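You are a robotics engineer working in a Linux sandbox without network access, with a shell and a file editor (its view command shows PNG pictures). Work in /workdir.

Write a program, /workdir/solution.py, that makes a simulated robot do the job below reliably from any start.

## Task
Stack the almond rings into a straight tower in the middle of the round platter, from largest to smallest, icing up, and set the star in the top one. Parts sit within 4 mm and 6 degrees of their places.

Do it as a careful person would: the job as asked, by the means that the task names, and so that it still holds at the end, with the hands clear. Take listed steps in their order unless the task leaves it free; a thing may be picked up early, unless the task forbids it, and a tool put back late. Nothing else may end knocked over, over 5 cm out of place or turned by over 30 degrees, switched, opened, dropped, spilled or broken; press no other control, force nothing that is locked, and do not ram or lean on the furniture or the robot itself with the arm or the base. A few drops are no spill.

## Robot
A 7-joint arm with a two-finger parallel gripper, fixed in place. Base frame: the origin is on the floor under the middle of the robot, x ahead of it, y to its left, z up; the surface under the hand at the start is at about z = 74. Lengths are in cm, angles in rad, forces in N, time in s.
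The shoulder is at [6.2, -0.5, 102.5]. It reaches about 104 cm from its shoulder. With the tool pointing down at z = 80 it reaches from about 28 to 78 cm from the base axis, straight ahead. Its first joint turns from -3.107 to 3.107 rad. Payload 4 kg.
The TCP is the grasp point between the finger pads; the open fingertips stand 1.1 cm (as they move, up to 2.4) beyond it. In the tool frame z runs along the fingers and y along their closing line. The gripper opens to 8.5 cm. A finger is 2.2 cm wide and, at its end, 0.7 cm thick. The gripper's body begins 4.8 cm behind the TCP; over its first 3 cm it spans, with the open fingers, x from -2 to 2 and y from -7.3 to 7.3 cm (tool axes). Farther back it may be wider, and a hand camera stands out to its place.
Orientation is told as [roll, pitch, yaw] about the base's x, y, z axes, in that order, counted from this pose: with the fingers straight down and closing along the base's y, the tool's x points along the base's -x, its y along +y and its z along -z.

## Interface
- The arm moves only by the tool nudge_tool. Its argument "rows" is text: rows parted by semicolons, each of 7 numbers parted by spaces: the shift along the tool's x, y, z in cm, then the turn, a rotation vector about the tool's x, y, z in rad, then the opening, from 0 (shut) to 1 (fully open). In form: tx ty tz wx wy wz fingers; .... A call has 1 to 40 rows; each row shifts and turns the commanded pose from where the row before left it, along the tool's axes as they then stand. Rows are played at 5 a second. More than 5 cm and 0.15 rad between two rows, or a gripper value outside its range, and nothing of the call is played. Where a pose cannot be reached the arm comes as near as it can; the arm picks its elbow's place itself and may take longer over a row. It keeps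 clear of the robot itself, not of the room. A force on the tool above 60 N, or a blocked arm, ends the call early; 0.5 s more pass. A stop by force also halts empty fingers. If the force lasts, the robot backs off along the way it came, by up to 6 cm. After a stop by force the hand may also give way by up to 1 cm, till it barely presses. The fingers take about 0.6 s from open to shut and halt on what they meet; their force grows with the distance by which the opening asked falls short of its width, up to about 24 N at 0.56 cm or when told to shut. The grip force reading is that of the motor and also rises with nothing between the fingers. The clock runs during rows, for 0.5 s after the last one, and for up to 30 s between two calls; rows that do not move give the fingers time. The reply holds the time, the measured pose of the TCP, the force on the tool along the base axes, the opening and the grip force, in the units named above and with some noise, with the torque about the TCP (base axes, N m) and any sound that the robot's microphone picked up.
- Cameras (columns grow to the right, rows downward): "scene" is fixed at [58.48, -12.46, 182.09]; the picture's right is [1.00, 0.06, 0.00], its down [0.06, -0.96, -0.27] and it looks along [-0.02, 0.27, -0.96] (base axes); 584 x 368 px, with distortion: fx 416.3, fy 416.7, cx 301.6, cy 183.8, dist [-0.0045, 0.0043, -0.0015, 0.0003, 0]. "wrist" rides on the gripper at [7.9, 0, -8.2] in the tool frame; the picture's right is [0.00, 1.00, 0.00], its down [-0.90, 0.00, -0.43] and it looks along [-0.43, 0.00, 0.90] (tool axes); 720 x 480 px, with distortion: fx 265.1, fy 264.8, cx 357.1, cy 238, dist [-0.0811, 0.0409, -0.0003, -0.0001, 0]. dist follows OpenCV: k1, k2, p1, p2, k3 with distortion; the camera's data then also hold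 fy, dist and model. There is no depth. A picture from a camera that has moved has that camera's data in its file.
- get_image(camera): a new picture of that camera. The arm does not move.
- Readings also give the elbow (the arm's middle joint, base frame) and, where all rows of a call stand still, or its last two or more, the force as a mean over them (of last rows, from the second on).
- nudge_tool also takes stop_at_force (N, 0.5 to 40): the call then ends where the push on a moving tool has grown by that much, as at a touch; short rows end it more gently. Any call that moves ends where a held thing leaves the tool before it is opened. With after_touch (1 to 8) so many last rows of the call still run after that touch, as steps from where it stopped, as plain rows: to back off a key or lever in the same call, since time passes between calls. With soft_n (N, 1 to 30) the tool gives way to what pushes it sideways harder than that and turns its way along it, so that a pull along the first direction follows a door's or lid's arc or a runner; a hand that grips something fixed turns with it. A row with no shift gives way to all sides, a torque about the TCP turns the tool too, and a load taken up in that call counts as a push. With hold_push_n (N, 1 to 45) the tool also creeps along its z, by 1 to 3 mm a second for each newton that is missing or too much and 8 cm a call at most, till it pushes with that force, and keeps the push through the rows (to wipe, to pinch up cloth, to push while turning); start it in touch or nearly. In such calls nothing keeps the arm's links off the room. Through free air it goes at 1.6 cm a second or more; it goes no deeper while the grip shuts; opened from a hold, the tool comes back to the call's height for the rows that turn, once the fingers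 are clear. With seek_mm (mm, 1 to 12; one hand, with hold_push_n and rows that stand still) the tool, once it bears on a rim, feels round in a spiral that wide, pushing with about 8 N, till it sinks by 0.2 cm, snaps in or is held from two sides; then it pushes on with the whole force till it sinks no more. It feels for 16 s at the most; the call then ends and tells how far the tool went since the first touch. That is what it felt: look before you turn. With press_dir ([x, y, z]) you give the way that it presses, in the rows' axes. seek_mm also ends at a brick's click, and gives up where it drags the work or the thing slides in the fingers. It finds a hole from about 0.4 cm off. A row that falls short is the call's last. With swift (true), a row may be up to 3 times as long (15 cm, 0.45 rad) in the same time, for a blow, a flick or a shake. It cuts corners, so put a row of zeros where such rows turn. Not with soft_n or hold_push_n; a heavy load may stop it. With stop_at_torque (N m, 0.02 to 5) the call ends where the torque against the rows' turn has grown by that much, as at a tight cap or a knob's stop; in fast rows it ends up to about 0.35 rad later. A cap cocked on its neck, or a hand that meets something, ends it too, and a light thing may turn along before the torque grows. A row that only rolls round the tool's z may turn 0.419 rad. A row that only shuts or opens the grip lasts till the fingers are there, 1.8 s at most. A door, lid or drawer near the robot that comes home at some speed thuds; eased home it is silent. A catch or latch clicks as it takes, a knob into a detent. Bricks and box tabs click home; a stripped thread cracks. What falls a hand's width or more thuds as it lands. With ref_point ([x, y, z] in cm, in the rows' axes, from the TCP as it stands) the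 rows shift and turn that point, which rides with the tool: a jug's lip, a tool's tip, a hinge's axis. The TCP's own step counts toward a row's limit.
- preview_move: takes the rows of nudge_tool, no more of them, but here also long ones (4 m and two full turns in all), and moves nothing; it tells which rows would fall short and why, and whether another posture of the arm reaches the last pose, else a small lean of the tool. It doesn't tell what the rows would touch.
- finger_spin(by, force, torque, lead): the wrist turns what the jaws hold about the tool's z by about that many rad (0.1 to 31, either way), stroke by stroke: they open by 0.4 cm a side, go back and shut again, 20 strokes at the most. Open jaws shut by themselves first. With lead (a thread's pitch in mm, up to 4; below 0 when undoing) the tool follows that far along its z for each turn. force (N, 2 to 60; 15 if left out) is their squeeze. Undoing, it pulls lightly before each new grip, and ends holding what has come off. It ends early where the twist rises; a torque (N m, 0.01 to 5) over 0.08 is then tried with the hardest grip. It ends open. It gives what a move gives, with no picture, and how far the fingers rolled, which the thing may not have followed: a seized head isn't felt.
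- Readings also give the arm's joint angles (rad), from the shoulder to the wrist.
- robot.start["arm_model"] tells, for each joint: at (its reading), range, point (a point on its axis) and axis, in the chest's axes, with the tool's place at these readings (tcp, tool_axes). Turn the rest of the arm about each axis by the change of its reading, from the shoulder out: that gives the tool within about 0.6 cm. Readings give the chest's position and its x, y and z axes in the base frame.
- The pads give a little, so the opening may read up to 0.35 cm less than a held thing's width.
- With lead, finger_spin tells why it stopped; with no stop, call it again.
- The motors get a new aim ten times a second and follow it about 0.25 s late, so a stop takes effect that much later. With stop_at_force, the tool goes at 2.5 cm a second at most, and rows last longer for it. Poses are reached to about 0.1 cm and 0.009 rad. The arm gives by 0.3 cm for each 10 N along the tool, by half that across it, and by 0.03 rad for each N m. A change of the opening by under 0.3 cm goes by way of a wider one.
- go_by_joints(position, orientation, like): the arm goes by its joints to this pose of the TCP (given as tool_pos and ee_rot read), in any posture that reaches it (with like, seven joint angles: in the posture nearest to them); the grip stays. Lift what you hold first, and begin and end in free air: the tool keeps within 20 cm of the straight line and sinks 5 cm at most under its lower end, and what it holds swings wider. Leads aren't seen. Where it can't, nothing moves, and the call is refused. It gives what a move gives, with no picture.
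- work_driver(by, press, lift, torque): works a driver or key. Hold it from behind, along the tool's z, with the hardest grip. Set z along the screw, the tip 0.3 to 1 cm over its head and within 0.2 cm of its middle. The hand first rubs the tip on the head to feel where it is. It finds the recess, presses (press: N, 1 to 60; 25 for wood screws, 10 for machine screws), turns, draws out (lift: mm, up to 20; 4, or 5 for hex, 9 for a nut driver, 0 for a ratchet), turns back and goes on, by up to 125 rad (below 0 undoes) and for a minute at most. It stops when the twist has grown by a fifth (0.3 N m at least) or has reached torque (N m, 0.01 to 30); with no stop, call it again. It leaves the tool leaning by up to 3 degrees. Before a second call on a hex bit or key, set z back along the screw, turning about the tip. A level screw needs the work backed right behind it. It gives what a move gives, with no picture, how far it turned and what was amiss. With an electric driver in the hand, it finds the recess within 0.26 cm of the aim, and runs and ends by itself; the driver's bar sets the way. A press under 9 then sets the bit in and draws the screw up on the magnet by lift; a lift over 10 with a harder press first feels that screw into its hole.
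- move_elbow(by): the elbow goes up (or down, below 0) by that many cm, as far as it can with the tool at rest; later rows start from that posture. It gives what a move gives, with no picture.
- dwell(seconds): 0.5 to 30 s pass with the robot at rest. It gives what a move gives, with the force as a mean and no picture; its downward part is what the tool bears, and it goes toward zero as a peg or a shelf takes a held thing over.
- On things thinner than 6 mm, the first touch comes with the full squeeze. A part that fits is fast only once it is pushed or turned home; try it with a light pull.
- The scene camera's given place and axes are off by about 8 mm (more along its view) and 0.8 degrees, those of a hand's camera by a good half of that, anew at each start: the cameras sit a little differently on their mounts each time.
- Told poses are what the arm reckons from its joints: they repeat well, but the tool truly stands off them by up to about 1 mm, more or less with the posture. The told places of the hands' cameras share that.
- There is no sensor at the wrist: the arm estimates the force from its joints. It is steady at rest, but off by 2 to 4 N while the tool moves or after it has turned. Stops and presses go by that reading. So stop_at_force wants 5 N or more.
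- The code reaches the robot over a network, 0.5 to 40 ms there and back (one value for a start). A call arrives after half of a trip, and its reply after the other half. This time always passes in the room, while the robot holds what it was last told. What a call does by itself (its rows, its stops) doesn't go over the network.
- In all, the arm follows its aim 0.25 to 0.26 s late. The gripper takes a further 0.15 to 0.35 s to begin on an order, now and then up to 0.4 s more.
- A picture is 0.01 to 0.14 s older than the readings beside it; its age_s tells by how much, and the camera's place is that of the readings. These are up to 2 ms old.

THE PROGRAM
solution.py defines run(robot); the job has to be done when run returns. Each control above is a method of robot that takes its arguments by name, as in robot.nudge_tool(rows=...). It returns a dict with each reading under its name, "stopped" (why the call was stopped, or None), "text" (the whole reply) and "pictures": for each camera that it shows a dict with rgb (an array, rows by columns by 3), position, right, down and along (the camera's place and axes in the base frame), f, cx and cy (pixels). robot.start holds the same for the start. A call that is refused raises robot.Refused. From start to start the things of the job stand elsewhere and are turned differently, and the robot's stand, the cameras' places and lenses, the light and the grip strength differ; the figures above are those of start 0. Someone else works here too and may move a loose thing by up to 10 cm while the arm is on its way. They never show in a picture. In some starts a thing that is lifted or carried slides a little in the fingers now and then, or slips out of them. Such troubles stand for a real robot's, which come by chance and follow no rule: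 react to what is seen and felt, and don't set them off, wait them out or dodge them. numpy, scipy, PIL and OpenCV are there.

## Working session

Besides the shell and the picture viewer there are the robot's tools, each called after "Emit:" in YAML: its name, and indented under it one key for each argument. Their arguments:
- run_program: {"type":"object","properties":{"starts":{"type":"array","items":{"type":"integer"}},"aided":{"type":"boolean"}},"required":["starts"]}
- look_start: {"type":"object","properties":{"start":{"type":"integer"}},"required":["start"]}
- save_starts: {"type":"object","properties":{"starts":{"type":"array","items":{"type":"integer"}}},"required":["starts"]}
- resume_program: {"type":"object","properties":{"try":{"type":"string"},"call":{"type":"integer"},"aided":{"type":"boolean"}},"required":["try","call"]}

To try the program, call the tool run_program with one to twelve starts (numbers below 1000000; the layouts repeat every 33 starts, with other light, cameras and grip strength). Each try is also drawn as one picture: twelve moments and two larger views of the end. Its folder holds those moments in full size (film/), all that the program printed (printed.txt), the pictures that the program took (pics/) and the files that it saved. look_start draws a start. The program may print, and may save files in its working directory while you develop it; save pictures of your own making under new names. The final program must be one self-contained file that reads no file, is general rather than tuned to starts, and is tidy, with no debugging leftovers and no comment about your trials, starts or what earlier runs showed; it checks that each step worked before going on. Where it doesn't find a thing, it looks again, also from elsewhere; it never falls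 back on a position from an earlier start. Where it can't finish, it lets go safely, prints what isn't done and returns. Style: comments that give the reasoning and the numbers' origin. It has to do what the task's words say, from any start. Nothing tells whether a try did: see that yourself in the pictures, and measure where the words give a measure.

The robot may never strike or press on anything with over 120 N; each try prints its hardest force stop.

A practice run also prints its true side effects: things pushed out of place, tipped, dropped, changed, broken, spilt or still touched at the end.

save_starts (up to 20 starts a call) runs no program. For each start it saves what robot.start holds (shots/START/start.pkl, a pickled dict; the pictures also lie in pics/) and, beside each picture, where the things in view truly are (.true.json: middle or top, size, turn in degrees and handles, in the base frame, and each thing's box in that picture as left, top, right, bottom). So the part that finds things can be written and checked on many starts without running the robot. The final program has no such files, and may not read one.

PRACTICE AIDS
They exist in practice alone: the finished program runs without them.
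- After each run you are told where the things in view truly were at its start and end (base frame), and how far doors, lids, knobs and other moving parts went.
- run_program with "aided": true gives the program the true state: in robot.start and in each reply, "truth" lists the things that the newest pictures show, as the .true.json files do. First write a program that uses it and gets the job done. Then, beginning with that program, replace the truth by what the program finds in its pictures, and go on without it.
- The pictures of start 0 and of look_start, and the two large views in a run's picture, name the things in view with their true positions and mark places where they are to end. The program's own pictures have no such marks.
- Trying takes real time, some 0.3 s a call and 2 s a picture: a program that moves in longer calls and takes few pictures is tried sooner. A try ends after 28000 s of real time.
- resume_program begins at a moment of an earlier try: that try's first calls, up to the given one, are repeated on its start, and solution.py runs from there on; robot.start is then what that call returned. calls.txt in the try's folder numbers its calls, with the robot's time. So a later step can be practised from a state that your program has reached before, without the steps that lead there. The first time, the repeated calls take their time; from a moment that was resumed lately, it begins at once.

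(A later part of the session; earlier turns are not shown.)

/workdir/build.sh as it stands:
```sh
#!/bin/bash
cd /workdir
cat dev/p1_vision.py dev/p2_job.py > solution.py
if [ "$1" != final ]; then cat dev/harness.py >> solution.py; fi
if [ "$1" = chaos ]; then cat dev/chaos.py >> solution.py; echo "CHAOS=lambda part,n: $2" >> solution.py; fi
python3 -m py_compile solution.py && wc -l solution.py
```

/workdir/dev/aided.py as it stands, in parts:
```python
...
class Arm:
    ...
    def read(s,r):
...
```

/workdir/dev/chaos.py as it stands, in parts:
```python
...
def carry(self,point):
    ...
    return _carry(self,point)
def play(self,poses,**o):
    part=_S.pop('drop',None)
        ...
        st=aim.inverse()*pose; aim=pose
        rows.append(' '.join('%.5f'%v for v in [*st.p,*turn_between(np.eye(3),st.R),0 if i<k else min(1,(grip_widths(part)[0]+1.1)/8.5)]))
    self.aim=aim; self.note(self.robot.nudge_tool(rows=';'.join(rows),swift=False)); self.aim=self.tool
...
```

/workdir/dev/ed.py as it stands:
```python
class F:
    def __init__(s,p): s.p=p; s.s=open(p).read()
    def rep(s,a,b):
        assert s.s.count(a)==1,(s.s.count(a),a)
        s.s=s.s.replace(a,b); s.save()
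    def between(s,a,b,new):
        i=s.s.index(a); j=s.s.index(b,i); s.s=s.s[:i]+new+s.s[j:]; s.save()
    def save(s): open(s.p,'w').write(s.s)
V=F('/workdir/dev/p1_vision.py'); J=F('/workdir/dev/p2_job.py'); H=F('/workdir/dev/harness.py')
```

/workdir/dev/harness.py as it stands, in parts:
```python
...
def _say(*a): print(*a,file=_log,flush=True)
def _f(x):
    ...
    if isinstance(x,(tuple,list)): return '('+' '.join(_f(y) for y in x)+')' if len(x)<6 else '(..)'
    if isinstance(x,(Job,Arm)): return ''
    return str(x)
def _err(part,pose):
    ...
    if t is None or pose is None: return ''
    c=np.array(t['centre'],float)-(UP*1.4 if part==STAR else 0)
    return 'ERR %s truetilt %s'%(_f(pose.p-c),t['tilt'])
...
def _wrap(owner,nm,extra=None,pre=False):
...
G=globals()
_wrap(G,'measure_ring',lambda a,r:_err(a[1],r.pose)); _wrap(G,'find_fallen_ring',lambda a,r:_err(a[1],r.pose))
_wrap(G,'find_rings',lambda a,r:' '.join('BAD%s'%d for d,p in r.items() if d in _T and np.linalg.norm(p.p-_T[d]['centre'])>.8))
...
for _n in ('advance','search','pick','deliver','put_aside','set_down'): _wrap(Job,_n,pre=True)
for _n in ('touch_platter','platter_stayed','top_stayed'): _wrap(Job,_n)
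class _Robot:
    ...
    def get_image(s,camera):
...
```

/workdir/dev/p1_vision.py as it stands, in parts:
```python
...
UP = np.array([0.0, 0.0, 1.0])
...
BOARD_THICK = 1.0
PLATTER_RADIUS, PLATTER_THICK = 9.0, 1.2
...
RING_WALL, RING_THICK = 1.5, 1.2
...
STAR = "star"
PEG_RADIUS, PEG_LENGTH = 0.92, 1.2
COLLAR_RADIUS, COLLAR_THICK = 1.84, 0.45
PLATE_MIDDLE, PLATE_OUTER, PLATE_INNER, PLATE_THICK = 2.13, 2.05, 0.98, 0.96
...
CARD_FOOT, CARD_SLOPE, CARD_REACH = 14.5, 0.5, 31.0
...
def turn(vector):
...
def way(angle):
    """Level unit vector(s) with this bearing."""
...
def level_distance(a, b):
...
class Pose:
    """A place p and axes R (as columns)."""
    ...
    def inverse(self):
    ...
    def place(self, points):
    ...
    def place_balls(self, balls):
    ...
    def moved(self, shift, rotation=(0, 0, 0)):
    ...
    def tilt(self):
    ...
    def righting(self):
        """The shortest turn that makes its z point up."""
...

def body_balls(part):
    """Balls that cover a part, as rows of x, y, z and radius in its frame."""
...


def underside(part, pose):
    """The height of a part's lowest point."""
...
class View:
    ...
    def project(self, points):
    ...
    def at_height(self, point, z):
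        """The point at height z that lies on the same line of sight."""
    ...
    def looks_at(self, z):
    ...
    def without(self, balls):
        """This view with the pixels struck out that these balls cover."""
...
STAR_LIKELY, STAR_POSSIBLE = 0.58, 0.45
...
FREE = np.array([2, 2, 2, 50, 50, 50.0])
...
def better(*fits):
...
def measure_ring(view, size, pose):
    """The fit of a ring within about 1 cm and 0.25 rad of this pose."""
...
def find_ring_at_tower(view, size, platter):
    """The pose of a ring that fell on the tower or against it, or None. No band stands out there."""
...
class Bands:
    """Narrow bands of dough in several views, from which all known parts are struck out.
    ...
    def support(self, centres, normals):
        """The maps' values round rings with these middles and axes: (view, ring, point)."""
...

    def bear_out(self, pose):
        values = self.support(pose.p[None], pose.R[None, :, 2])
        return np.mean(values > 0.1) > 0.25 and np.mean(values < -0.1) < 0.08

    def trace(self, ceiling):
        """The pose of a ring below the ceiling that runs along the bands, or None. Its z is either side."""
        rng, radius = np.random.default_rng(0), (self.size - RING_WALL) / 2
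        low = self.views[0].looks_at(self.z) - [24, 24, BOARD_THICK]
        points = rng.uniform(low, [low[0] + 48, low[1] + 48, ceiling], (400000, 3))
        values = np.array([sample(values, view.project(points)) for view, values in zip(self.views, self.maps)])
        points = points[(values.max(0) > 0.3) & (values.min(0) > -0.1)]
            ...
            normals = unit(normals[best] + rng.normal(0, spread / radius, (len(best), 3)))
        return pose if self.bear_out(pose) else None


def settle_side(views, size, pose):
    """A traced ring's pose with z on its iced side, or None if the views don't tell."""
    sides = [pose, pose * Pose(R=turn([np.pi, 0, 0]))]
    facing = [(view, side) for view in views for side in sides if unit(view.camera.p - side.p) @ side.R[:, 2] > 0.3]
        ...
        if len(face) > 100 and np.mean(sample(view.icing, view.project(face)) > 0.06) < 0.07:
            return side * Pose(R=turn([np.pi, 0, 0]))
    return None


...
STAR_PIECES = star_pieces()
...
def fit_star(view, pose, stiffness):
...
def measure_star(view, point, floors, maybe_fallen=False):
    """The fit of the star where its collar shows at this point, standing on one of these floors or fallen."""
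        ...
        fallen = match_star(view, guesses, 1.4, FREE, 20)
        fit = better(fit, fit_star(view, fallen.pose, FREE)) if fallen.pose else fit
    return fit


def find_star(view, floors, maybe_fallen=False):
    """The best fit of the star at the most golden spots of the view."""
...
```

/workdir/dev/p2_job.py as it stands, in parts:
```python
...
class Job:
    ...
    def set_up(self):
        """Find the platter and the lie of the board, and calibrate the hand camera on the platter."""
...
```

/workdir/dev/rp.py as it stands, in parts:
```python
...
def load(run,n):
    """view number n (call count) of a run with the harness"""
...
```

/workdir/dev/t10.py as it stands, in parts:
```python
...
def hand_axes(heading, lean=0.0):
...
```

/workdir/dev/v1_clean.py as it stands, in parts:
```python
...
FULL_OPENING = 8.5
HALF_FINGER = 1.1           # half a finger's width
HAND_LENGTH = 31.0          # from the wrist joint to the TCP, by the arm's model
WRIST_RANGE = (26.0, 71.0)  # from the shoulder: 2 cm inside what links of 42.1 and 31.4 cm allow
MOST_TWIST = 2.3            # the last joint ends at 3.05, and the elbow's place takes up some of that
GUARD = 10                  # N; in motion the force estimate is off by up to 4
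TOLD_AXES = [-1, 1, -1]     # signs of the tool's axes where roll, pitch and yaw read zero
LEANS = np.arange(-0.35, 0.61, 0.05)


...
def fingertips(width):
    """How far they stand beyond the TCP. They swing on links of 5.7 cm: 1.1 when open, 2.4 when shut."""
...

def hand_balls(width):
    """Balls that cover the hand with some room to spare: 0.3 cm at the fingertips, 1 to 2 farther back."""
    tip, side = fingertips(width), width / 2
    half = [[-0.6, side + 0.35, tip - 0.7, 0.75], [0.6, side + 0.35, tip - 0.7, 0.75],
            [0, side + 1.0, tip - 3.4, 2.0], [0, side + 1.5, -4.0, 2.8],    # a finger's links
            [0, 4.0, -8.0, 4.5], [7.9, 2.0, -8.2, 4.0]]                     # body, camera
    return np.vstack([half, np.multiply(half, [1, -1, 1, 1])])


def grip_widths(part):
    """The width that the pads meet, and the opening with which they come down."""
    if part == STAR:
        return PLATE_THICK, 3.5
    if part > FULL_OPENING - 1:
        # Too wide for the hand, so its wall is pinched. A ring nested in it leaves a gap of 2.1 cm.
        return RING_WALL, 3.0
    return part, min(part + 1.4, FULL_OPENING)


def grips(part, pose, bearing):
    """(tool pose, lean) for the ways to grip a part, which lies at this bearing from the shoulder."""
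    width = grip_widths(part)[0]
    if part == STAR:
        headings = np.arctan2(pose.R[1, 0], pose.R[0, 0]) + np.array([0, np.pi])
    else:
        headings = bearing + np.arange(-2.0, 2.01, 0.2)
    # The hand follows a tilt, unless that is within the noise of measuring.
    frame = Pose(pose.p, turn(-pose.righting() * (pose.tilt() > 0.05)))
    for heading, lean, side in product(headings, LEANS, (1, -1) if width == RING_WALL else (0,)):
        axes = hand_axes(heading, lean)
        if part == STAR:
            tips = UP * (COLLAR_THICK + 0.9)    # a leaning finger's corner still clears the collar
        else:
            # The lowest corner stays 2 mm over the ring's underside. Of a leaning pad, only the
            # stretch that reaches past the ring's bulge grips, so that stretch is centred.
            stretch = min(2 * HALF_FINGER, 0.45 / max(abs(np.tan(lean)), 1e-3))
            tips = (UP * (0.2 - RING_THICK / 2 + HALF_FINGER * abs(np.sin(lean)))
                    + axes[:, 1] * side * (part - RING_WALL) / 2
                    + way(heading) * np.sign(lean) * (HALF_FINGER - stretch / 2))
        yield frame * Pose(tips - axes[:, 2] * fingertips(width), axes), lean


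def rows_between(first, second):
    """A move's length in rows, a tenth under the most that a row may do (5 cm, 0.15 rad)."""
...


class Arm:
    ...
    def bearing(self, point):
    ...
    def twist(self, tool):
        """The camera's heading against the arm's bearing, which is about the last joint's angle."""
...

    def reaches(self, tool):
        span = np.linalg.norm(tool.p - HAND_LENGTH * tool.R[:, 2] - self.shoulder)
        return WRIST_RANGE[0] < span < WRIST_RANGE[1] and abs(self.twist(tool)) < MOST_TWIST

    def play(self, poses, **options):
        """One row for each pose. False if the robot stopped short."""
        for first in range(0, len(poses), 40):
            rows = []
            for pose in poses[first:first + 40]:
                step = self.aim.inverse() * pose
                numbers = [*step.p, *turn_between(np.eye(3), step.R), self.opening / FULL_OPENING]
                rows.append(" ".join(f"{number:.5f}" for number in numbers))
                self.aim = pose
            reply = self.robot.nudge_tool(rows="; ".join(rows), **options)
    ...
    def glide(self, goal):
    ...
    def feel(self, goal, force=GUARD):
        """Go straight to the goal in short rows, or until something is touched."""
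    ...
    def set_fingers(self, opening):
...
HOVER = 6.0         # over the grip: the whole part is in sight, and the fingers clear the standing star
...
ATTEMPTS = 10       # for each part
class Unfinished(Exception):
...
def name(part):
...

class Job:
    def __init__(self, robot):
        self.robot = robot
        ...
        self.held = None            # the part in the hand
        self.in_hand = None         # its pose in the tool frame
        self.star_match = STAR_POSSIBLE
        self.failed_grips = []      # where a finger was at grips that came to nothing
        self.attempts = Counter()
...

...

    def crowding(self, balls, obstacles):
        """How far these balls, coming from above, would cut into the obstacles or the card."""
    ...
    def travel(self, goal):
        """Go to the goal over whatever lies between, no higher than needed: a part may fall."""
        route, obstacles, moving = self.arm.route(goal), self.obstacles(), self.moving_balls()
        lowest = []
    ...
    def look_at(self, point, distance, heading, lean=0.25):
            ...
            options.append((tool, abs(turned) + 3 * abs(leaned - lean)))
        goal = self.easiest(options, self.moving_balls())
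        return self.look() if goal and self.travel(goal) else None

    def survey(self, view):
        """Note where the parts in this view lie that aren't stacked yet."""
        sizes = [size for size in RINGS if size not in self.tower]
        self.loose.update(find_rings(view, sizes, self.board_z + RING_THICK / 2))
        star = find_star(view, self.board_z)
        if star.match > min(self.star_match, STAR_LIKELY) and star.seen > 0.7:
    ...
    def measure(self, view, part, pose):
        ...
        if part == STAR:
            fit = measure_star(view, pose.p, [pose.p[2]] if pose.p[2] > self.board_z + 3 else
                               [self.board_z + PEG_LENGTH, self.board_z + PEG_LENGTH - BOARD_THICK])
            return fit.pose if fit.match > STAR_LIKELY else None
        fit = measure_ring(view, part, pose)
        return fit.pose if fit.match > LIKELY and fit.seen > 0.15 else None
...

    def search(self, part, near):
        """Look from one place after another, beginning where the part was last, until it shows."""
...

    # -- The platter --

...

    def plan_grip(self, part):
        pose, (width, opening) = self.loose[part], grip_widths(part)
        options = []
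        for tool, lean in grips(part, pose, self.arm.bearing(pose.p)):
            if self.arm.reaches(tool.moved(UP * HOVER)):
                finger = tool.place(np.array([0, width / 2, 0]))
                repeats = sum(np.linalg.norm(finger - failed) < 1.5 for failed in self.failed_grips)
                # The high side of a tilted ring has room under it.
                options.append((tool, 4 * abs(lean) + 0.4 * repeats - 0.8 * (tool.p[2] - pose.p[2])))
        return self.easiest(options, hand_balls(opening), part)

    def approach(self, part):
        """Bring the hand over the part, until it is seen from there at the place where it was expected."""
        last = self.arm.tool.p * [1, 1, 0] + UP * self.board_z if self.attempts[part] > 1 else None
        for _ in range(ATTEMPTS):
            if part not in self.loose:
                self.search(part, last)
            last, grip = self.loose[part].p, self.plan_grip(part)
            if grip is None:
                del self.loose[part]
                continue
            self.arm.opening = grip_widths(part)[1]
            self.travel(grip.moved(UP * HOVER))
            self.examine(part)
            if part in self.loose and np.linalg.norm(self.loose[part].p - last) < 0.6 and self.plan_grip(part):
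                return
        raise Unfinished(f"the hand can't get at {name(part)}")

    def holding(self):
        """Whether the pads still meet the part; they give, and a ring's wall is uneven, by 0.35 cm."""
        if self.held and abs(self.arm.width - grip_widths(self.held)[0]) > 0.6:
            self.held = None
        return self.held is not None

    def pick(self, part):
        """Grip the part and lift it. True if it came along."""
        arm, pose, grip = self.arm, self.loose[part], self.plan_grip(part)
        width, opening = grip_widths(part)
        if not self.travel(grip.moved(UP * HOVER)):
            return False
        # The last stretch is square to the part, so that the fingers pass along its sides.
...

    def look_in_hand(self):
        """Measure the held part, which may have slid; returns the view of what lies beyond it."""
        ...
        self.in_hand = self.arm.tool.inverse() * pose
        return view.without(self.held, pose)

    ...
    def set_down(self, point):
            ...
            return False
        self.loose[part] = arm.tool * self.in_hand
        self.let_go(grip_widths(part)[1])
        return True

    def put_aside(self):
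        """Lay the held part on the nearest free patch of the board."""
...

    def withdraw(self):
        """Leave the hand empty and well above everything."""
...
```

```bash
cd /workdir && python3 - <<'E'
import sys; sys.path.insert(0,'dev')
from ed import *
# ---------- vision ----------
V.rep('''def body_balls(part):''','''FLIP = Pose(R=turn([np.pi, 0, 0]))


def body_balls(part):''')
V.rep('''    def trace(self, ceiling):
        """The pose of a ring below the ceiling that runs along the bands, or None. Its z is either side."""
        rng, radius = np.random.default_rng(0), (self.size - RING_WALL) / 2
        low = self.views[0].looks_at(self.z) - [24, 24, BOARD_THICK]
        points = rng.uniform(low, [low[0] + 48, low[1] + 48, ceiling], (400000, 3))
''','''    def trace(self):
        """The pose of a ring that runs along the bands, or None. Its z is on either side."""
        rng, radius = np.random.default_rng(0), (self.size - RING_WALL) / 2
        points = self.views[0].looks_at(self.z) + rng.uniform([-24, -24, -BOARD_THICK], [24, 24, self.size], (400000, 3))
''')
V.rep('''    def bear_out(self, pose):
        values = self.support(pose.p[None], pose.R[None, :, 2])
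        return np.mean(values > 0.1) > 0.25 and np.mean(values < -0.1) < 0.08

''','')
V.rep('''        return pose if self.bear_out(pose) else None
''','''        values = self.support(pose.p[None], pose.R[None, :, 2])
        if np.mean(values > 0.1) < 0.25 or np.mean(values < -0.1) > 0.08:
            return None
        # A trace is good to some 4 mm, while a ring that lies on another is raised by 12 on one side.
        for z in (self.z, self.z - BOARD_THICK):
            if radius * np.sin(pose.tilt()) + abs(pose.p[2] - z) < 0.7:
                return Pose([*pose.p[:2], z])
        return pose
''')
V.rep("sides = [pose, pose * Pose(R=turn([np.pi, 0, 0]))]","sides = [pose, pose * FLIP]")
V.rep("return side * Pose(R=turn([np.pi, 0, 0]))","return side * FLIP")
V.rep('''        fit = better(fit, fit_star(view, fallen.pose, FREE)) if fallen.pose else fit
''','''        # A fit that is free to tilt always gains a little, so it has to be clearly the better one.
        if fallen.match > fit.match + 0.1:
            return fit_star(view, fallen.pose, FREE)
''')
# ---------- hand ----------
J.between('HAND_LENGTH = 31.0','GUARD = 10','''UPPER_ARM, FOREARM, HAND_LENGTH = 42.1, 31.4, 31.0      # by the arm's model; the hand from wrist joint to TCP
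WRIST_RANGE = (26.0, 71.0)  # from the shoulder: 2 cm inside what the elbow allows
# The wrist's joints end at 3.05, 2.04 and 3.05; the place that the elbow takes uses up some of that.
MOST_TWIST, MOST_BEND = 2.3, 1.85
''')
J.rep('''LEANS = np.arange(-0.35, 0.61, 0.05)
''','''FALLEN = 0.45               # a part tilted more than this is laid down upright first, and gripped anew

# The width that the pads meet, and the opening with which they come down.
Jaws = namedtuple("Jaws", "width opening")
''')
J.between('def hand_balls','def rows_between','''def hand_balls(width):
    """Balls that cover the hand with some room to spare: 0.3 cm at the fingertips, 1 to 2 farther back."""
    tip, side = fingertips(width), width / 2
    half = [[-0.6, side + 0.35, tip - 0.7, 0.75], [0.6, side + 0.35, tip - 0.7, 0.75],
            [0, side + 1.0, tip - 3.4, 2.0], [0, side + 1.5, -4.0, 2.8],    # a finger's links
            [0, 4.0, -8.0, 4.5], [7.9, 2.0, -8.2, 4.0]]                     # body, camera
    wrist = [[0, 0, -back, 6.0] for back in (15, 23, HAND_LENGTH)]
    return np.vstack([half, np.multiply(half, [1, -1, 1, 1]), wrist])


def lowest_point(tool, balls):
    return (tool.place(balls[:, :3])[:, 2] - balls[:, 3]).min()


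def upright_lean(in_hand):
    """How the hand has to lean for a part, held in this pose, to be upright."""
    return np.arctan2(in_hand.R[0, 2], -in_hand.R[2, 2])


def jaws_for(part, pose):
    if part == STAR:
        # A fallen star may be rolled any way, which to a grip across its collar is all the same.
        return Jaws(2 * COLLAR_RADIUS, 5.5) if pose.tilt() > FALLEN else Jaws(PLATE_THICK, 3.5)
    if part > FULL_OPENING - 1:
        # Too wide for the hand, so its wall is pinched. A ring nested in it leaves a gap of 2.1 cm.
        return Jaws(RING_WALL, 3.0)
    return Jaws(part, min(part + 1.4, FULL_OPENING))


def grips(part, pose, bearing):
    """Tool poses that grip a part, which lies at this bearing from the shoulder."""
    width, fallen = jaws_for(part, pose).width, pose.tilt() > FALLEN
    # The hand comes at a ring's upper face and follows a tilt, unless that is within the noise.
    face = pose * FLIP if part != STAR and pose.tilt() > np.pi / 2 else pose
    frame = Pose(pose.p, turn(-face.righting() * (face.tilt() > 0.05)))
    if width == PLATE_THICK:
        headings = np.arctan2(pose.R[1, 0], pose.R[0, 0]) + np.array([0, np.pi])
    else:
        headings = bearing + np.arange(-3.0, 3.21, 0.2)
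    # Beyond 1 rad a finger no longer fits into a ring.
    least, most = (-0.35, 0.6) if not fallen else (0, 1.6) if part == STAR else (-1.0, 1.0)
    for heading, lean in product(headings, np.arange(least, most + 0.01, 0.05)):
        axes = hand_axes(heading, lean)
        if part == STAR:
            # On the plate, a leaning finger's corner still clears the collar.
            tips = UP * COLLAR_THICK / 2 + 0.6 * axes[:, 2] if fallen else UP * (COLLAR_THICK + 0.9)
        else:
            # The lowest corner stays 2 mm over the ring's underside. Of a leaning pad, only the
            # stretch that reaches past the ring's bulge grips, so that stretch is centred.
            slope = max(abs(np.tan(lean)), 1e-3)
            middle = (min(2 * HALF_FINGER, 0.45 / slope) - 0.45 * slope) / 2
            tips = (UP * (0.2 - RING_THICK / 2 + HALF_FINGER * abs(np.sin(lean)))
                    + way(heading) * np.sign(lean) * (HALF_FINGER * np.cos(lean) - middle))
        for aside in np.array([1, -1]) * (part - RING_WALL) / 2 if width == RING_WALL else [0]:
            yield frame * Pose(tips + axes[:, 1] * aside - axes[:, 2] * fingertips(width), axes)


''')
J.between('    def reaches(self','    def play(self','''    def reaches(self, tool):
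        """Whether the arm, elbow up, takes this pose with room left in its joints."""
        wrist = tool.p - HAND_LENGTH * tool.R[:, 2]
        span = np.linalg.norm(wrist - self.shoulder)
        if not WRIST_RANGE[0] < span < WRIST_RANGE[1]:
            return False
        steeper = np.arccos((span ** 2 + FOREARM ** 2 - UPPER_ARM ** 2) / (2 * span * FOREARM))
        forearm = hand_axes(self.bearing(wrist), np.arccos((self.shoulder[2] - wrist[2]) / span) - steeper)
        axes = forearm.T @ tool.R
        twists = [np.arctan2(axes[1, 2], -axes[0, 2]), np.arctan2(axes[2, 1], axes[2, 0]), self.twist(tool)]
        return axes[2, 2] > np.cos(MOST_BEND) and np.abs(twists).max() < MOST_TWIST

''')
# ---------- job ----------
J.rep('''        self.in_hand = None         # its pose in the tool frame
''','''        self.in_hand = None         # its pose in the tool frame
        self.jaws = None            # for the latest grip
''')
J.between('    def crowding(self','        route, obstacles, moving =','''    def clears_card(self, balls):
        if self.bench is None:
            return True
        x, y, z = self.bench.inverse().place(balls[:, :3]).T
        room = (CARD_FOOT + CARD_SLOPE * z - y) / np.hypot(1, CARD_SLOPE) - balls[:, 3]
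        return np.all((room > 0) | (np.abs(x) > CARD_REACH))

    def easiest(self, options, balls, but=None):
        """Of (tool pose, cost) options, the one within reach that is cheapest and has the most room."""
        arm, obstacles = self.arm, self.obstacles(but)
        best, least = None, np.inf
        for tool, cost in sorted(options, key=lambda option: option[1]):
            if cost > least:
                break
            placed = tool.place_balls(balls)
            if arm.reaches(tool) and self.clears_card(placed):
                cost += 0.2 * abs(arm.twist(tool)) + 0.02 * rows_between(arm.aim, tool) + 5 * crowding(placed, obstacles)
                if cost < least:
                    best, least = tool, cost
        return best

    def travel(self, goal):
        """Go to the goal. A hand that leans far is half righted on the way, or its wrist would sweep wide."""
        ends = [self.arm.aim, goal] if rows_between(self.arm.aim, goal) > 2 else []
        stops = [end.moved(UP * 8, 0.7 * (end * FLIP).righting()) for end in ends if (end * FLIP).tilt() > 0.95]
        return all(self.cross_to(stop) for stop in stops + [goal])

    def cross_to(self, goal):
        """Go over whatever lies between, no higher than needed: a part may fall."""
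''')
J.rep('''class Job:
''','''def crowding(balls, obstacles):
    """How far in all these balls, coming from above, would cut into the obstacles."""
    apart = balls[:, None, :3] - obstacles[:, :3]
    apart[..., 2] = np.maximum(apart[..., 2], 0)
    return (balls[:, None, 3] + obstacles[:, 3] - np.linalg.norm(apart, axis=2)).max(1, initial=0).sum()


class Job:
''')
J.rep('''    def survey(self, view):''','''    def floors(self):
        return [self.board_z, self.board_z - BOARD_THICK]

    def survey(self, view):''')
J.rep("star = find_star(view, self.board_z)","star = find_star(view, self.floors())")
J.between('            fit = measure_star(view, pose.p','        fit = measure_ring(view, part, pose)','''            on_tower = pose.p[2] > self.board_z + 6
            fit = measure_star(view, pose.p, [self.seat(STAR)[2] - PEG_LENGTH] if on_tower else self.floors(), True)
            # On the tower much of its outline is lost against the dough, but nothing else there is gold.
            return fit.pose if fit.match > (STAR_POSSIBLE if on_tower else STAR_LIKELY) else None
''')
J.between('    def search(self','    # -- The platter --','''    def find_fallen(self, part, view):
        """The pose of a part that shows in this view but doesn't lie as it should, or None."""
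        if part == STAR:
            fit = find_star(view, self.floors(), maybe_fallen=True)
            return fit.pose if fit.match > STAR_LIKELY else None
        pose = find_ring_at_tower(view, part, self.platter)
        if pose:
            return pose
        z = self.board_z + RING_THICK / 2
        rough = Bands([view.without(self.obstacles())], part, z).trace()
        # The rings printed on the card show along lines of sight that end behind its foot.
        if rough is None or not self.clears_card(np.r_[view.at_height(rough.p, z), 0][None]):
            return None
        views = [self.look_at(rough.p, 20, self.arm.bearing(rough.p) + turned, 0.0) for turned in (-1.6, 0, 1.6)]
        views = [view for view in views if view]
        for view in views:
            self.survey(view)
        if part in self.loose or len(views) < 2:
            return self.loose.get(part)
        views = [view.without(self.obstacles()) for view in views]
        pose = Bands(views, part, z).trace()
        return pose and settle_side(views, part, pose)

    def search(self, part, near):
        """Look from one place after another, beginning where the part was last, until it shows."""
        # Each search turns the hand differently, so that it hides and mistakes other things.
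        self.searches += 1
        heading = np.arctan2(self.bench.R[1, 1], self.bench.R[0, 1]) + 0.4 * (self.searches % 3 - 1)
        # From 35 cm a view covers the board's depth and a good 50 cm of its length of 88.
        spots = [(x, -11, 35) for x in (0, -28, 28)] + [(x, y, 26) for y in (-20, 4) for x in (-44, -22, 0, 22, 44)]
        lookouts = [(self.bench.place(np.array([x, y, 0])), distance, heading) for x, y, distance in spots]
        if near is not None:
            # The tower hides what lies behind it, and a ring that leans on it shows its icing only outward.
            side = np.arctan2(near[1] - self.platter[1], near[0] - self.platter[0])
            round_tower = [(self.platter + 17 * way(side + k), 22, heading) for k in (0, 1.2, -1.2, 2.4, -2.4)]
            lookouts = [(near, 24, heading), (near, 24, heading + 1.5)] + round_tower + lookouts
        for count, lookout in enumerate(lookouts):
            view = self.look_at(*lookout)
            if view is None:
                continue
            self.survey(view)
            # A part that wasn't seen before most likely just lies outside the first three views.
            if part not in self.loose and (near is not None or count > 2):
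                pose = self.find_fallen(part, view)
                if pose:
                    self.loose[part] = pose
            if part in self.loose:
                return
        raise Unfinished(f"{name(part)} is nowhere to be seen")

''')
J.between('    def plan_grip(self','    def look_in_hand','''    def plan_grip(self, part):
        pose = self.loose[part]
        width, opening = jaws_for(part, pose)
        hand, floor = hand_balls(width), min(self.board_z, underside(part, pose)) - 0.1
        options = []
        for tool in grips(part, pose, self.arm.bearing(pose.p)):
            if lowest_point(tool, hand) > floor and self.arm.reaches(tool.moved(UP * HOVER)):
                tips = tool.place(UP * fingertips(width))
                finger = tool.place(np.array([0, width / 2, 0]))
                repeats = sum(np.linalg.norm(finger - failed) < 1.5 for failed in self.failed_grips)
                # The hand should lean little, now and when the part is upright; it can't lean far to
                # the side where its camera would hang below it. A tilted ring's high side has room under it.
                lean = upright_lean(tool.inverse() * pose)
                cost = 3 * (tool * FLIP).tilt() ** 2 + 4 * abs(lean) + 8 * (lean < -0.6)
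                options.append((tool, cost + 0.4 * repeats - 0.8 * min(tips[2] - pose.p[2], 1)))
        return self.easiest(options, hand_balls(opening), part)

    def approach(self, part):
        """Bring the hand over the part, until it is seen from there at the place where it was expected."""
        last = self.arm.tool.p * [1, 1, 0] + UP * self.board_z if self.attempts[part] > 1 else None
        for _ in range(ATTEMPTS):
            sought = part not in self.loose
            if sought:
                self.search(part, last)
            pose, grip = self.loose[part], self.plan_grip(part)
            last = pose.p
            if grip is None:
                del self.loose[part]
                continue
            self.arm.opening = jaws_for(part, pose).opening
            # A fallen ring shows no icing from over the grip, so what the search has just measured stands.
            if sought and part != STAR and pose.tilt() > FALLEN:
                return
            self.travel(grip.moved(UP * HOVER))
            self.examine(part)
            if part in self.loose and np.linalg.norm(self.loose[part].p - last) < 0.6 and self.plan_grip(part):
                return
        raise Unfinished(f"the hand can't get at {name(part)}")

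    def holding(self):
        """Whether the pads still meet the part; they give, and a ring's wall is uneven, by 0.35 cm."""
        if self.held and abs(self.arm.width - self.jaws.width) > 0.6:
            self.held = None
        return self.held is not None

    def pick(self, part):
        """Grip the part and lift it. True if it came along."""
        arm, pose, grip = self.arm, self.loose[part], self.plan_grip(part)
        self.jaws = jaws_for(part, pose)
        arm.opening = self.jaws.opening
        # On a tilted part the last stretch runs along the fingers, so that they pass its sides.
        path = [grip * Pose(-UP * 2.5), grip] if pose.tilt() > 0.05 else [grip]
        if not self.travel(path[0].moved(UP * (grip.p[2] + HOVER - path[0].p[2]))):
            return False
        all(arm.feel(goal) for goal in path)
        if np.linalg.norm(arm.tool.p - grip.p) < 0.4:
            self.held, self.in_hand = part, arm.tool.inverse() * pose
            if self.jaws.width != RING_WALL:
                self.in_hand.p[1] = 0       # the pads centre it
            arm.set_fingers(0.0)
            if self.holding() and arm.rise(HOVER) and self.holding():
                del self.loose[part]
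                return True
        self.failed_grips.append(grip.place(np.array([0, self.jaws.width / 2, 0])))
        self.let_go(2.5 * (pose.tilt() > FALLEN))
        return False

    def let_go(self, back_out=0.0):
        """Open and rise, after drawing the fingers back that far from a part that would hang on them."""
        self.held = None
        self.arm.set_fingers(self.jaws.opening)
        if back_out:
            self.arm.glide(self.arm.aim * Pose(-UP * back_out))
        self.arm.rise(HOVER)

''')
J.rep("return view.without(self.held, pose)","return view.without(pose.place_balls(body_balls(self.held)))")
J.rep('''        goal = self.easiest(options, self.moving_balls())
        if goal is None:
            raise Unfinished(f"the arm can't bring {name(self.held)} to its place")
        return self.travel(goal) and self.holding()
''','''        goal = self.easiest(options, self.moving_balls())
        return goal is not None and self.travel(goal) and self.holding()
''')
J.rep('''        self.loose[part] = arm.tool * self.in_hand
        self.let_go(grip_widths(part)[1])
''','''        self.loose[part] = arm.tool * self.in_hand
        self.let_go()
''')
J.between('    def put_aside(self','    def withdraw','''    def plan_laying(self, back_out):
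        """The tool pose that has the held part on a free patch of the board, as upright as it can be."""
        part, obstacles, hand = self.held, self.obstacles(), hand_balls(self.jaws.opening)
        radius = PLATE_OUTER if part == STAR else part / 2
        # Well inside the board, which reaches 21 cm in front of the platter's middle and 12 behind.
        spots = self.bench.place(np.array([[x, y, 0] for x in range(-33, 34, 3) for y in range(-12, 4, 3)]))
        spots[:, 2] = self.board_z
        room = np.minimum((level_distance(spots[:, None], obstacles[:, :3]) - obstacles[:, 3]).min(1),
                          level_distance(spots, self.platter) - PLATTER_RADIUS) - radius
        costs = level_distance(spots, self.arm.shoulder) / 30 - 2 * np.minimum(room, 3)
        # The hand leans till it is almost level, or to the other side till its camera nears the board.
        leans = np.unique(np.clip(upright_lean(self.in_hand), -0.55, np.arange(1.05, 1.5, 0.1)))
        options = []
        for heading, lean in product(np.arange(24) * np.pi / 12, leans):
            tool = Pose(R=hand_axes(heading, lean))
            pose = tool * self.in_hand
            # A part that stands aslant falls about its foot, and should then lie on the spot.
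            middle = pose.R[:, 2] * radius * np.tan(min(pose.tilt(), np.pi / 2) / 2)
            tool = tool.moved(np.r_[(middle - pose.p)[:2], -underside(part, pose)])
            drop = max(-lowest_point(tool, hand), 0)
            for k in np.argsort(costs)[:40]:
                goal = tool.moved(spots[k] + UP * drop)
                if self.arm.reaches(goal * Pose(-UP * back_out)):
                    options.append((goal, costs[k] + 8 * pose.tilt() + drop))
        return self.easiest(options, np.vstack([hand, hand - [0, 0, back_out, 0]]))

    def put_aside(self):
        """Lay the held part on the board. A ring held upside down is set on edge so as to fall icing up."""
        arm, part = self.arm, self.held
        # A ring that falls toward the hand needs 0.7 of its width to get past the fingers.
        back_out = 0.7 * part if part != STAR and abs(upright_lean(self.in_hand)) > 1.6 else 0.0
        goal = self.plan_laying(back_out)
        if not (goal and self.travel(goal.moved(UP * CARRY_GAP))):
            # Wherever the arm is stuck, the part is at least lowered till it touches.
            goal = arm.aim.moved(UP * (self.board_z - underside(part, arm.aim * self.in_hand)))
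        if self.holding():
            arm.feel(goal)
            pose = arm.tool * self.in_hand
            self.loose[part] = Pose([*pose.p[:2], self.board_z - underside(part, Pose())])
        self.let_go(back_out * self.holding())

    def top_stayed(self, view):
        """Check the tower's top ring; one that is off its place, or isn't seen, counts as loose again."""
        if not self.tower:
            return True
        top = list(self.tower)[-1]
        for rise in (0, 7):
            # The held part may hide it, but not from higher up: the camera is 8 cm to the side.
            if rise:
                self.arm.rise(rise)
                view = self.look_in_hand()
            pose = self.measure(view, top, self.tower[top])
            if pose and level_distance(pose.p, self.tower[top].p) < OFF_CENTRE:
                return True
        # With the hand empty it is seen better, so what was found then isn't doubted a second time.
        if top in self.doubted:
            return True
        self.doubted.add(top)
        self.loose[top] = pose or self.tower[top]
        del self.tower[top]
        return False

    def deliver(self, part):
        """Take the held part to the tower and set it down. True if it was let go there."""
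        for _ in range(4):
            if not self.carry(self.seat(part)):
                break
            view = self.look_in_hand()
            if not self.platter_stayed(view):
                continue
            if not self.top_stayed(view):
                break
            if self.set_down(self.seat(part)):
                return True
            if not self.holding():
                break
        if self.holding():
            self.put_aside()
        else:
            self.let_go()
        return False

    def advance(self, part):
        """One attempt to bring the part to its place. It joins the tower only once it is seen there."""
        self.attempts[part] += 1
        if self.attempts[part] > ATTEMPTS:
            raise Unfinished(f"{name(part)} wouldn't stay in the hand or in its place")
        self.approach(part)
        pose = self.loose[part]
        if not self.in_place(part, pose) and self.pick(part):
            if pose.tilt() > FALLEN:
                self.put_aside()
            elif self.deliver(part):
                self.examine(part)
        if part in self.loose and self.in_place(part, self.loose[part]):
            self.tower[part] = self.loose.pop(part)

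''')
H.rep("_wrap(G,'find_fallen_ring',lambda a,r:_err(a[1],r.pose))","_wrap(G,'find_ring_at_tower',lambda a,r:_err(a[1],r)); _wrap(G,'settle_side',lambda a,r:_err(a[1],r)); _wrap(Bands,'trace',lambda a,r:_err(a[0].size,r))")
H.rep("for _n in ('touch_platter',","_wrap(Job,'plan_laying',lambda a,r:r and 'lean %.2f twist %.2f tilt %.0f'%((r*FLIP).tilt(),a[0].arm.twist(r),np.degrees((r*a[0].in_hand).tilt())))\n_wrap(Job,'plan_grip',lambda a,r:r and 'lean %.2f twist %.2f up %.2f'%((r*FLIP).tilt(),a[0].arm.twist(r),upright_lean(r.inverse()*a[0].loose[a[1]])))\nfor _n in ('touch_platter',")
H.rep("if isinstance(x,(Job,Arm)): return ''","if isinstance(x,(Job,Arm,Bands)): return ''")
H.rep("c=np.array(t['centre'],float)-(UP*1.4 if part==STAR else 0)","c=np.array(t['centre'],float)-(pose.R[:,2]*1.4 if part==STAR else 0)")
E
sed -i 's/grip_widths(part)\[0\]/_S["job"].jaws.width/' dev/chaos.py; grep -n grip_widths dev/p*_job.py dev/p1_vision.py; ./build.sh
```

```text
1530 solution.py
```

```bash
cd /workdir && python3 - <<'E'
import sys; sys.path.insert(0,'dev')
from ed import *
J.rep('''        if not self.in_place(part, pose) and self.pick(part):
            if pose.tilt() > FALLEN:
                self.put_aside()
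            elif self.deliver(part):
                self.examine(part)
''','''        if not self.in_place(part, pose):
            if not self.pick(part):
                return
            if pose.tilt() > FALLEN:
                self.put_aside()
                return
            if not self.deliver(part):
                return
            self.examine(part)
''')
E
cat > dev/drill.py <<'E'


# ===== drill: turn rings over and topple the star on purpose, then recover =====
_rng=np.random.default_rng()
def _truth(j,part,tag):
    j.robot.get_image(camera='scene'); j.robot.get_image(camera='wrist'); t=_T.get(3.8 if part==STAR else part)
    _say('TRUE',tag,part,t and t['centre'],t and t['tilt']); return t and t['tilt']
def _recover(j,part):
    for i in range(5):
        j.attempts[part]=2; j.approach(part); p=j.loose[part]
        if p.tilt()<FALLEN: return i
        if j.pick(part): j.put_aside()
        _truth(j,part,'after righting')
    return 9
def run(robot):
    j=Job(_Robot(robot)); out=[]
    try:
        j.set_up()
        for part in DRILL(_rng):
            j.attempts[part]=1; j.approach(part)
            if part==STAR:
                if not j.pick(part): continue
                a=j.arm; spot=j.bench.place(np.array([_rng.uniform(-8,8),_rng.uniform(-16,-12),0]))
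                j.travel(Pose(spot+UP*_rng.uniform(6,8),hand_axes(a.bearing(spot)+_rng.uniform(-1.5,1.5),_rng.uniform(.4,.8)))); j.let_go()
            else:
                j.loose[part]=j.loose[part]*FLIP
                if not j.pick(part): continue
                j.put_aside(); j.loose.pop(part,None)
            t=_truth(j,part,'upset'); n=_recover(j,part); out.append((part,t,n,_truth(j,part,'end')))
    except Exception: _say(_tb.format_exc()); print(_tb.format_exc()[-500:])
    _pk.dump(_S.get('pics'),open('pics.pkl','wb')); print(out)
E
cat > build.sh <<'E'
#!/bin/bash
cd /workdir
cat dev/p1_vision.py dev/p2_job.py > solution.py
if [ "$1" != final ]; then cat dev/harness.py >> solution.py; fi
if [ "$1" = chaos ]; then cat dev/chaos.py >> solution.py; echo "CHAOS=lambda part,n: $2" >> solution.py; fi
if [ "$1" = drill ]; then cat dev/drill.py >> solution.py; echo "DRILL=lambda r: $2" >> solution.py; fi
python3 -m py_compile solution.py && wc -l solution.py
E
./build.sh drill "[STAR,STAR,STAR,8.2,13.8,5.8]"
```

```text
1566 solution.py
```

Emit:
run_program:
  starts: [3,36]
  aided: true

```text
start 3: the program ran to its end; ended at 305 s after 96 calls; force stops 0; side effects: none; picture: runs/011_start3/film.png
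truly, at the start (base frame, cm): cake platter middle [57.6, 33.2, 75.6], turned -44.0 degrees; almond ring middle [23.7, 49.2, 75.6], turned -44.0 degrees; almond ring middle [63.4, 10.4, 75.6], turned -7.0 degrees; almond ring middle [86.5, 11.1, 75.6], turned 30.0 degrees; almond ring middle [46.7, 49.3, 75.6], turned 67.0 degrees; almond ring middle [76.7, -2.2, 75.6], turned -149.0 degrees; almond ring middle [35.9, 61.1, 75.6], turned 141.0 degrees; almond ring middle [74.5, 23.3, 75.6], turned 178.0 degrees; almond ring middle [34.9, 37.0, 75.6], turned -145.0 degrees; almond ring middle [43.9, 22.8, 75.6], turned 23.0 degrees; almond ring middle [23.7, 49.2, 75.6], turned -71.0 degrees; almond ring middle [63.4, 10.4, 75.6], turned -34.0 degrees; almond ring middle [86.5, 11.1, 75.6], turned 3.0 degrees; almond ring middle [46.7, 49.3, 75.6], turned 40.0 degrees; star topper middle [51.2, 17.9, 77.6], turned -44.0 degrees; grey work board middle [54.5, 30.0, 74.5], turned -44.0 degrees
truly, at the end (base frame, cm): cake platter middle [59.9, 28.5, 75.6], turned -42.0 degrees; almond ring middle [23.7, 49.2, 75.6], turned -44.0 degrees; almond ring middle [63.4, 10.4, 75.6], turned -7.0 degrees; almond ring middle [86.5, 11.1, 75.6], turned 30.0 degrees; almond ring middle [46.7, 49.3, 75.6], turned 67.0 degrees; almond ring middle [76.7, -2.2, 75.6], turned -149.0 degrees; almond ring middle [35.9, 61.1, 75.6], turned 141.0 degrees; almond ring middle [74.5, 23.3, 75.6], turned 178.0 degrees; almond ring middle [34.9, 37.0, 75.6], turned -145.0 degrees; almond ring middle [43.9, 22.8, 75.6], turned 23.0 degrees; almond ring middle [23.7, 49.2, 75.6], turned -71.0 degrees; almond ring middle [63.4, 10.4, 75.6], turned -34.0 degrees; almond ring middle [86.5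, 11.1, 75.6], turned 3.0 degrees; almond ring middle [46.7, 49.3, 75.6], turned 40.0 degrees; star topper middle [40.1, 27.0, 77.1], turned 160.0 degrees; grey work board middle [54.5, 30.0, 74.5], turned -44.0 degrees
t call last):
  File "solution.py", line 1563, in run
    t=_truth(j,part,'upset'); n=_recover(j,part); out.append((part,t,n,_truth(j,part,'end')))
                                ~~~~~~~~^^^^^^^^
  File "solution.py", line 1544, in _recover
    j.attempts[part]=2; j.approach(part); p=j.loose[part]
                        ~~~~~~~~~~^^^^^^
  File "solution.py", line 1253, in approach
    raise Unfinished(f"the hand can't get at {name(part)}")
<run_path>.Unfinished: the hand can't get at the star

[]

start 36: the program ran to its end; ended at 209 s after 69 calls; force stops 0; side effects: none; picture: runs/011_start36/film.png
truly, at the start (base frame, cm): cake platter middle [57.6, 33.3, 75.6], turned -44.0 degrees; almond ring middle [23.7, 49.2, 75.6], turned -44.0 degrees; almond ring middle [63.4, 10.4, 75.6], turned -7.0 degrees; almond ring middle [86.5, 11.1, 75.6], turned 30.0 degrees; almond ring middle [46.7, 49.3, 75.6], turned 67.0 degrees; almond ring middle [76.7, -2.2, 75.6], turned -149.0 degrees; almond ring middle [35.8, 61.1, 75.6], turned 141.0 degrees; almond ring middle [74.5, 23.4, 75.6], turned 178.0 degrees; almond ring middle [34.9, 37.0, 75.6], turned -145.0 degrees; almond ring middle [43.8, 22.8, 75.6], turned 23.0 degrees; almond ring middle [23.7, 49.2, 75.6], turned -71.0 degrees; almond ring middle [63.4, 10.4, 75.6], turned -34.0 degrees; almond ring middle [86.5, 11.1, 75.6], turned 3.0 degrees; almond ring middle [46.7, 49.3, 75.6], turned 40.0 degrees; star topper middle [51.2, 17.9, 77.6], turned -44.0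 degrees
truly, at the end (base frame, cm): cake platter middle [57.6, 33.3, 75.6], turned -44.0 degrees; almond ring middle [23.7, 49.2, 75.6], turned -44.0 degrees; almond ring middle [63.4, 10.4, 75.6], turned -7.0 degrees; almond ring middle [86.5, 11.1, 75.6], turned 30.0 degrees; almond ring middle [46.7, 49.3, 75.6], turned 67.0 degrees; almond ring middle [76.7, -2.2, 75.6], turned -149.0 degrees; almond ring middle [35.8, 61.1, 75.6], turned 141.0 degrees; almond ring middle [74.5, 23.4, 75.6], turned 178.0 degrees; almond ring middle [34.9, 37.0, 75.6], turned -145.0 degrees; almond ring middle [43.8, 22.8, 75.6], turned 23.0 degrees; almond ring middle [23.7, 49.2, 75.6], turned -71.0 degrees; almond ring middle [63.4, 10.4, 75.6], turned -34.0 degrees; almond ring middle [86.5, 11.1, 75.6], turned 3.0 degrees; almond ring middle [46.7, 49.3, 75.6], turned 40.0 degrees; star topper middle [48.9, 21.7, 76.9], turned 60.0 degrees; grey work board middle [54.5, 30.0, 74.5], turned -44.0 degrees
t call last):
  File "solution.py", line 1563, in run
    t=_truth(j,part,'upset'); n=_recover(j,part); out.append((part,t,n,_truth(j,part,'end')))
                                ~~~~~~~~^^^^^^^^
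  File "solution.py", line 1544, in _recover
    j.attempts[part]=2; j.approach(part); p=j.loose[part]
                        ~~~~~~~~~~^^^^^^
  File "solution.py", line 1253, in approach
    raise Unfinished(f"the hand can't get at {name(part)}")
<run_path>.Unfinished: the hand can't get at the star

[]
```

```bash
cd /workdir && for s in 3 36; do grep -v "^ *#" runs/011_start$s/log.txt | sed -n '/TRUE/,$p' | head -24 | cut -c1-200; echo; done
```

```text
TRUE upset star [40.1, 27.0, 77.1] 144
>search  star [43.64, 26.03, 74.96]
 find_rings V50 (..) 75.56 -> {9.0 13.8 6.6 8.2}  3.3s
  measure_star V50 [40.21, 26.54, 75.66] (74.96 73.96) False -> Fit(P(40.26 26.39 75.16 t0.0) m0.58 s1.00) ERR [0.16, -0.61, -0.54] truetilt 144 0.2s
 find_star V50 (74.96 73.96) -> Fit(P(40.26 26.39 75.16 t0.0) m0.58 s1.00) ERR [0.16, -0.61, -0.54] truetilt 144 0.3s
  measure_star V50 [40.21, 26.54, 75.66] (74.96 73.96) True -> Fit(P(40.26 26.39 75.16 t0.0) m0.58 s1.00) ERR [0.16, -0.61, -0.54] truetilt 144 1.9s
 find_star V50 (74.96 73.96) -> Fit(P(40.26 26.39 75.16 t0.0) m0.58 s1.00) ERR [0.16, -0.61, -0.54] truetilt 144 1.9s
 find_rings V52 (..) 75.56 -> {9.0 12.2 5.0 8.2}  2.5s
  measure_star V52 [40.73, 26.46, 75.66] (74.96 73.96) False -> Fit(P(40.72 26.63 76.16 t0.1) m0.35 s1.00) ERR [0.62, -0.37, 0.46] truetilt 144 0.4s
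  measure_star V52 [55.73, -4.79, 75.66] (74.96 73.96) False -> Fit(P(56.84 -3.24 76.16 t0.0) m0.37 s0.21) ERR [16.74, -30.24, 0.46] truetilt 144 0.2s
 find_star V52 (74.96 73.96) -> Fit(P(56.84 -3.24 76.16 t0.0) m0.37 s0.21) ERR [16.74, -30.24, 0.46] truetilt 144 0.6s
  measure_star V52 [40.73, 26.46, 75.66] (74.96 73.96) True -> Fit(P(40.77 26.71 78.47 t51.0) m0.52 s1.00) ERR [-0.29, 0.22, 2.25] truetilt 144 1.8s
  measure_star V52 [55.73, -4.79, 75.66] (74.96 73.96) True -> Fit(P(56.02 -1.98 77.64 t81.3) m0.61 s0.34) ERR [14.59, -29.38, 0.76] truetilt 144 1.6s
 find_star V52 (74.96 73.96) -> Fit(P(56.02 -1.98 77.64 t81.3) m0.61 s0.34) ERR [14.59, -29.38, 0.76] truetilt 144 3.5s
search -> None  12.3s
plan_grip  star -> None None 0.1s
>search  star [56.02, -1.98, 77.64]
 find_rings V54 (..) 75.56 -> {13.8 6.6 8.2}  3.5s
  measure_star V54 [38.61, 28.64, 75.66] (74.96 73.96) False -> Fit(P(39.44 28.46 76.16 t0.0) m0.45 s0.38) ERR [-0.66, 1.46, 0.46] truetilt 144 0.2s
  measure_star V54 [71.11, -31.36, 75.66] (74.96 73.96) False -> Fit(P(70.13 -31.66 76.16 t0.0) m0.36 s0.28) ERR [30.03, -58.66, 0.46] truetilt 144 0.2s
 find_star V54 (74.96 73.96) -> Fit(P(39.44 28.46 76.16 t0.0) m0.45 s0.38) ERR [-0.66, 1.46, 0.46] truetilt 144 0.5s
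  measure_star V54 [38.61, 28.64, 75.66] (74.96 73.96) True -> Fit(P(41.22 25.78 78.86 t96.4) m0.74 s0.39) ERR [0.79, 0.13, 1.6] truetilt 144 1.9s
  measure_star V54 [71.11, -31.36, 75.66] (74.96 73.96) True -> Fit(P(70.13 -31.66 76.16 t0.0) m0.36 s0.28) ERR [30.03, -58.66, 0.46] truetilt 144 2.1s
 find_star V54 (74.96 73.96) -> Fit(P(41.22 25.78 78.86 t96.4) m0.74 s0.39) ERR [0.79, 0.13, 1.6] truetilt 144 4.1s

TRUE upset star [48.9, 21.7, 76.9] 90
>search  star [50.16, 23.68, 74.98]
 find_rings V35 (..) 75.58 -> {9.8 9.0 13.8 6.6 8.2}  2.2s
  measure_star V35 [49.62, 22.61, 75.68] (74.98 73.98) False -> Fit(P(49.20 22.11 75.18 t0.0) m0.31 s1.00) ERR [0.3, 0.41, -0.32] truetilt 90 0.2s
 find_star V35 (74.98 73.98) -> Fit(P(49.20 22.11 75.18 t0.0) m0.31 s1.00) ERR [0.3, 0.41, -0.32] truetilt 90 0.3s
  measure_star V35 [49.62, 22.61, 75.68] (74.98 73.98) True -> Fit(P(49.67 22.72 75.75 t64.8) m0.63 s1.00) ERR [0.12, -0.06, -0.55] truetilt 90 2.3s
 find_star V35 (74.98 73.98) -> Fit(P(49.67 22.72 75.75 t64.8) m0.63 s1.00) ERR [0.12, -0.06, -0.55] truetilt 90 2.3s
search -> None  4.8s
plan_grip  star -> None None 0.1s
>search  star [49.67, 22.72, 75.75]
 find_rings V37 (..) 75.58 -> {13.8 9.0 6.6 12.2 5.0 8.2}  2.0s
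  measure_star V37 [49.63, 22.84, 75.68] (74.98 73.98) False -> Fit(P(49.59 22.32 76.18 t0.0) m0.33 s1.00) ERR [0.69, 0.62, 0.68] truetilt 90 0.2s
 find_star V37 (74.98 73.98) -> Fit(P(49.59 22.32 76.18 t0.0) m0.33 s1.00) ERR [0.69, 0.62, 0.68] truetilt 90 0.2s
  measure_star V37 [49.63, 22.84, 75.68] (74.98 73.98) True -> Fit(P(49.51 22.93 75.93 t80.3) m0.63 s1.00) ERR [-0.07, 0.03, -0.73] truetilt 90 1.8s
 find_star V37 (74.98 73.98) -> Fit(P(49.51 22.93 75.93 t80.3) m0.63 s1.00) ERR [-0.07, 0.03, -0.73] truetilt 90 1.8s
search -> None  4.1s
plan_grip  star -> None None 0.1s
>search  star [49.51, 22.93, 75.93]
 find_rings V39 (..) 75.58 -> {9.8 9.0 5.0 13.8 6.6 12.2 8.2}  1.4s
  measure_star V39 [49.61, 22.77, 75.68] (74.98 73.98) False -> Fit(P(49.52 22.41 76.18 t0.1) m0.41 s1.00) ERR [0.62, 0.71, 0.68] truetilt 90 0.2s
  measure_star V39 [65.36, -8.98, 75.68] (74.98 73.98) False -> Fit(P(66.62 -11.05 75.18 t0.0) m0.23 s0.24) ERR [17.72, -32.75, -0.32] truetilt 90 0.2s
 find_star V39 (74.98 73.98) -> Fit(P(49.52 22.41 76.18 t0.1) m0.41 s1.00) ERR [0.62, 0.71, 0.68] truetilt 90 0.5s
  measure_star V39 [49.61, 22.77, 75.68] (74.98 73.98) True -> Fit(P(49.61 22.80 75.74 t75.0) m0.63 s1.00) ERR [0.04, -0.07, -0.8] truetilt 90 1.7s
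  measure_star V39 [65.36, -8.98, 75.68] (74.98 73.98) True -> Fit(P(65.08 -8.10 77.00 t58.2) m0.48 s0.57) ERR [15.0, -29.6, 0.84] truetilt 90 1.9s
```

```bash
cd /workdir && cat > dev/t12.py <<'E'
from rp import *
from mont import mont
from scipy.spatial import ConvexHull
P=np.vstack(STAR_PIECES); h=ConvexHull(P); faces={}
for eq,s in zip(h.equations,h.simplices):
    n=eq[:3]; a=np.linalg.norm(np.cross(P[s[1]]-P[s[0]],P[s[2]]-P[s[0]]))/2
    k=(round(np.degrees(np.arccos(-n[2]))),round(np.degrees(np.arctan2(abs(n[1]),abs(n[0])))))
    faces[k]=faces.get(k,0)+a
for k in sorted(faces): print(k,round(faces[k],2),end='; ')
ims=[]
for run,ns in (('runs/011_start3',(50,52)),('runs/011_start36',(35,37))):
    for n in ns:
        v,e,f=load(run,n); u=v.project(np.array(e['truth'][3.8]['centre'])).astype(int); im=cv2.copyMakeBorder(cv2.imread(f),60,60,60,60,0)
        ims.append(im[u[1]:u[1]+120,u[0]:u[0]+120])
mont(ims,'pics/a.png',4,2.6)
E
python3 dev/t12.py; cat > dev/fake.py <<'E'
import sys,pickle,glob; sys.path.insert(0,'/workdir'); sys.path.insert(0,'/workdir/dev')
exec(open('/workdir/dev/p1_vision.py').read()+open('/workdir/dev/p2_job.py').read())
class RB:
    start=pickle.load(open(sorted(glob.glob('/workdir/shots/*/start.pkl'))[0],'rb'))
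def job(platter,back):
    j=Job(RB()); j.platter=np.array(platter,float); j.bench=Pose([*platter[:2],75],turn(UP*(back-np.pi/2))); return j
E
cat > dev/t13.py <<'E'
from fake import *
j=job([57.6,33.3,76.2],np.radians(46)); j.loose[STAR]=p=Pose([49.67,22.72,76.75],turn([1.3,0,0]))
G=list(grips(STAR,p,.5)); print(len(G)); hand=hand_balls(3.68)
print(sum(lowest_point(t,hand)>74.9 for t in G),sum(j.arm.reaches(t) for t in G),sum(j.clears_card(t.place_balls(hand)) for t in G),underside(STAR,p),j.plan_grip(STAR))
E
python3 dev/t13.py
```

```text
(0, 0) 2.65; (53, 5) 1.45; (53, 15) 1.45; (53, 25) 1.45; (53, 35) 1.45; (53, 45) 1.45; (53, 55) 1.45; (53, 65) 1.45; (53, 75) 1.45; (53, 85) 1.45; (86, 15) 1.78; (87, 5) 1.78; (87, 25) 1.77; (88, 0) 2.66; (89, 35) 1.77; (90, 38) 0.8; (90, 45) 0.58; (90, 55) 0.58; (90, 65) 0.58; (90, 75) 0.58; (90, 85) 0.58; (93, 45) 1.49; (98, 55) 1.5; (104, 65) 1.53; (110, 75) 16.66; (110, 85) 2.55; (144, 0) 4.63; 1056
114 336 1045 74.97705293883236 <fake.Pose object at 0x7f05cc4eacf0>
```

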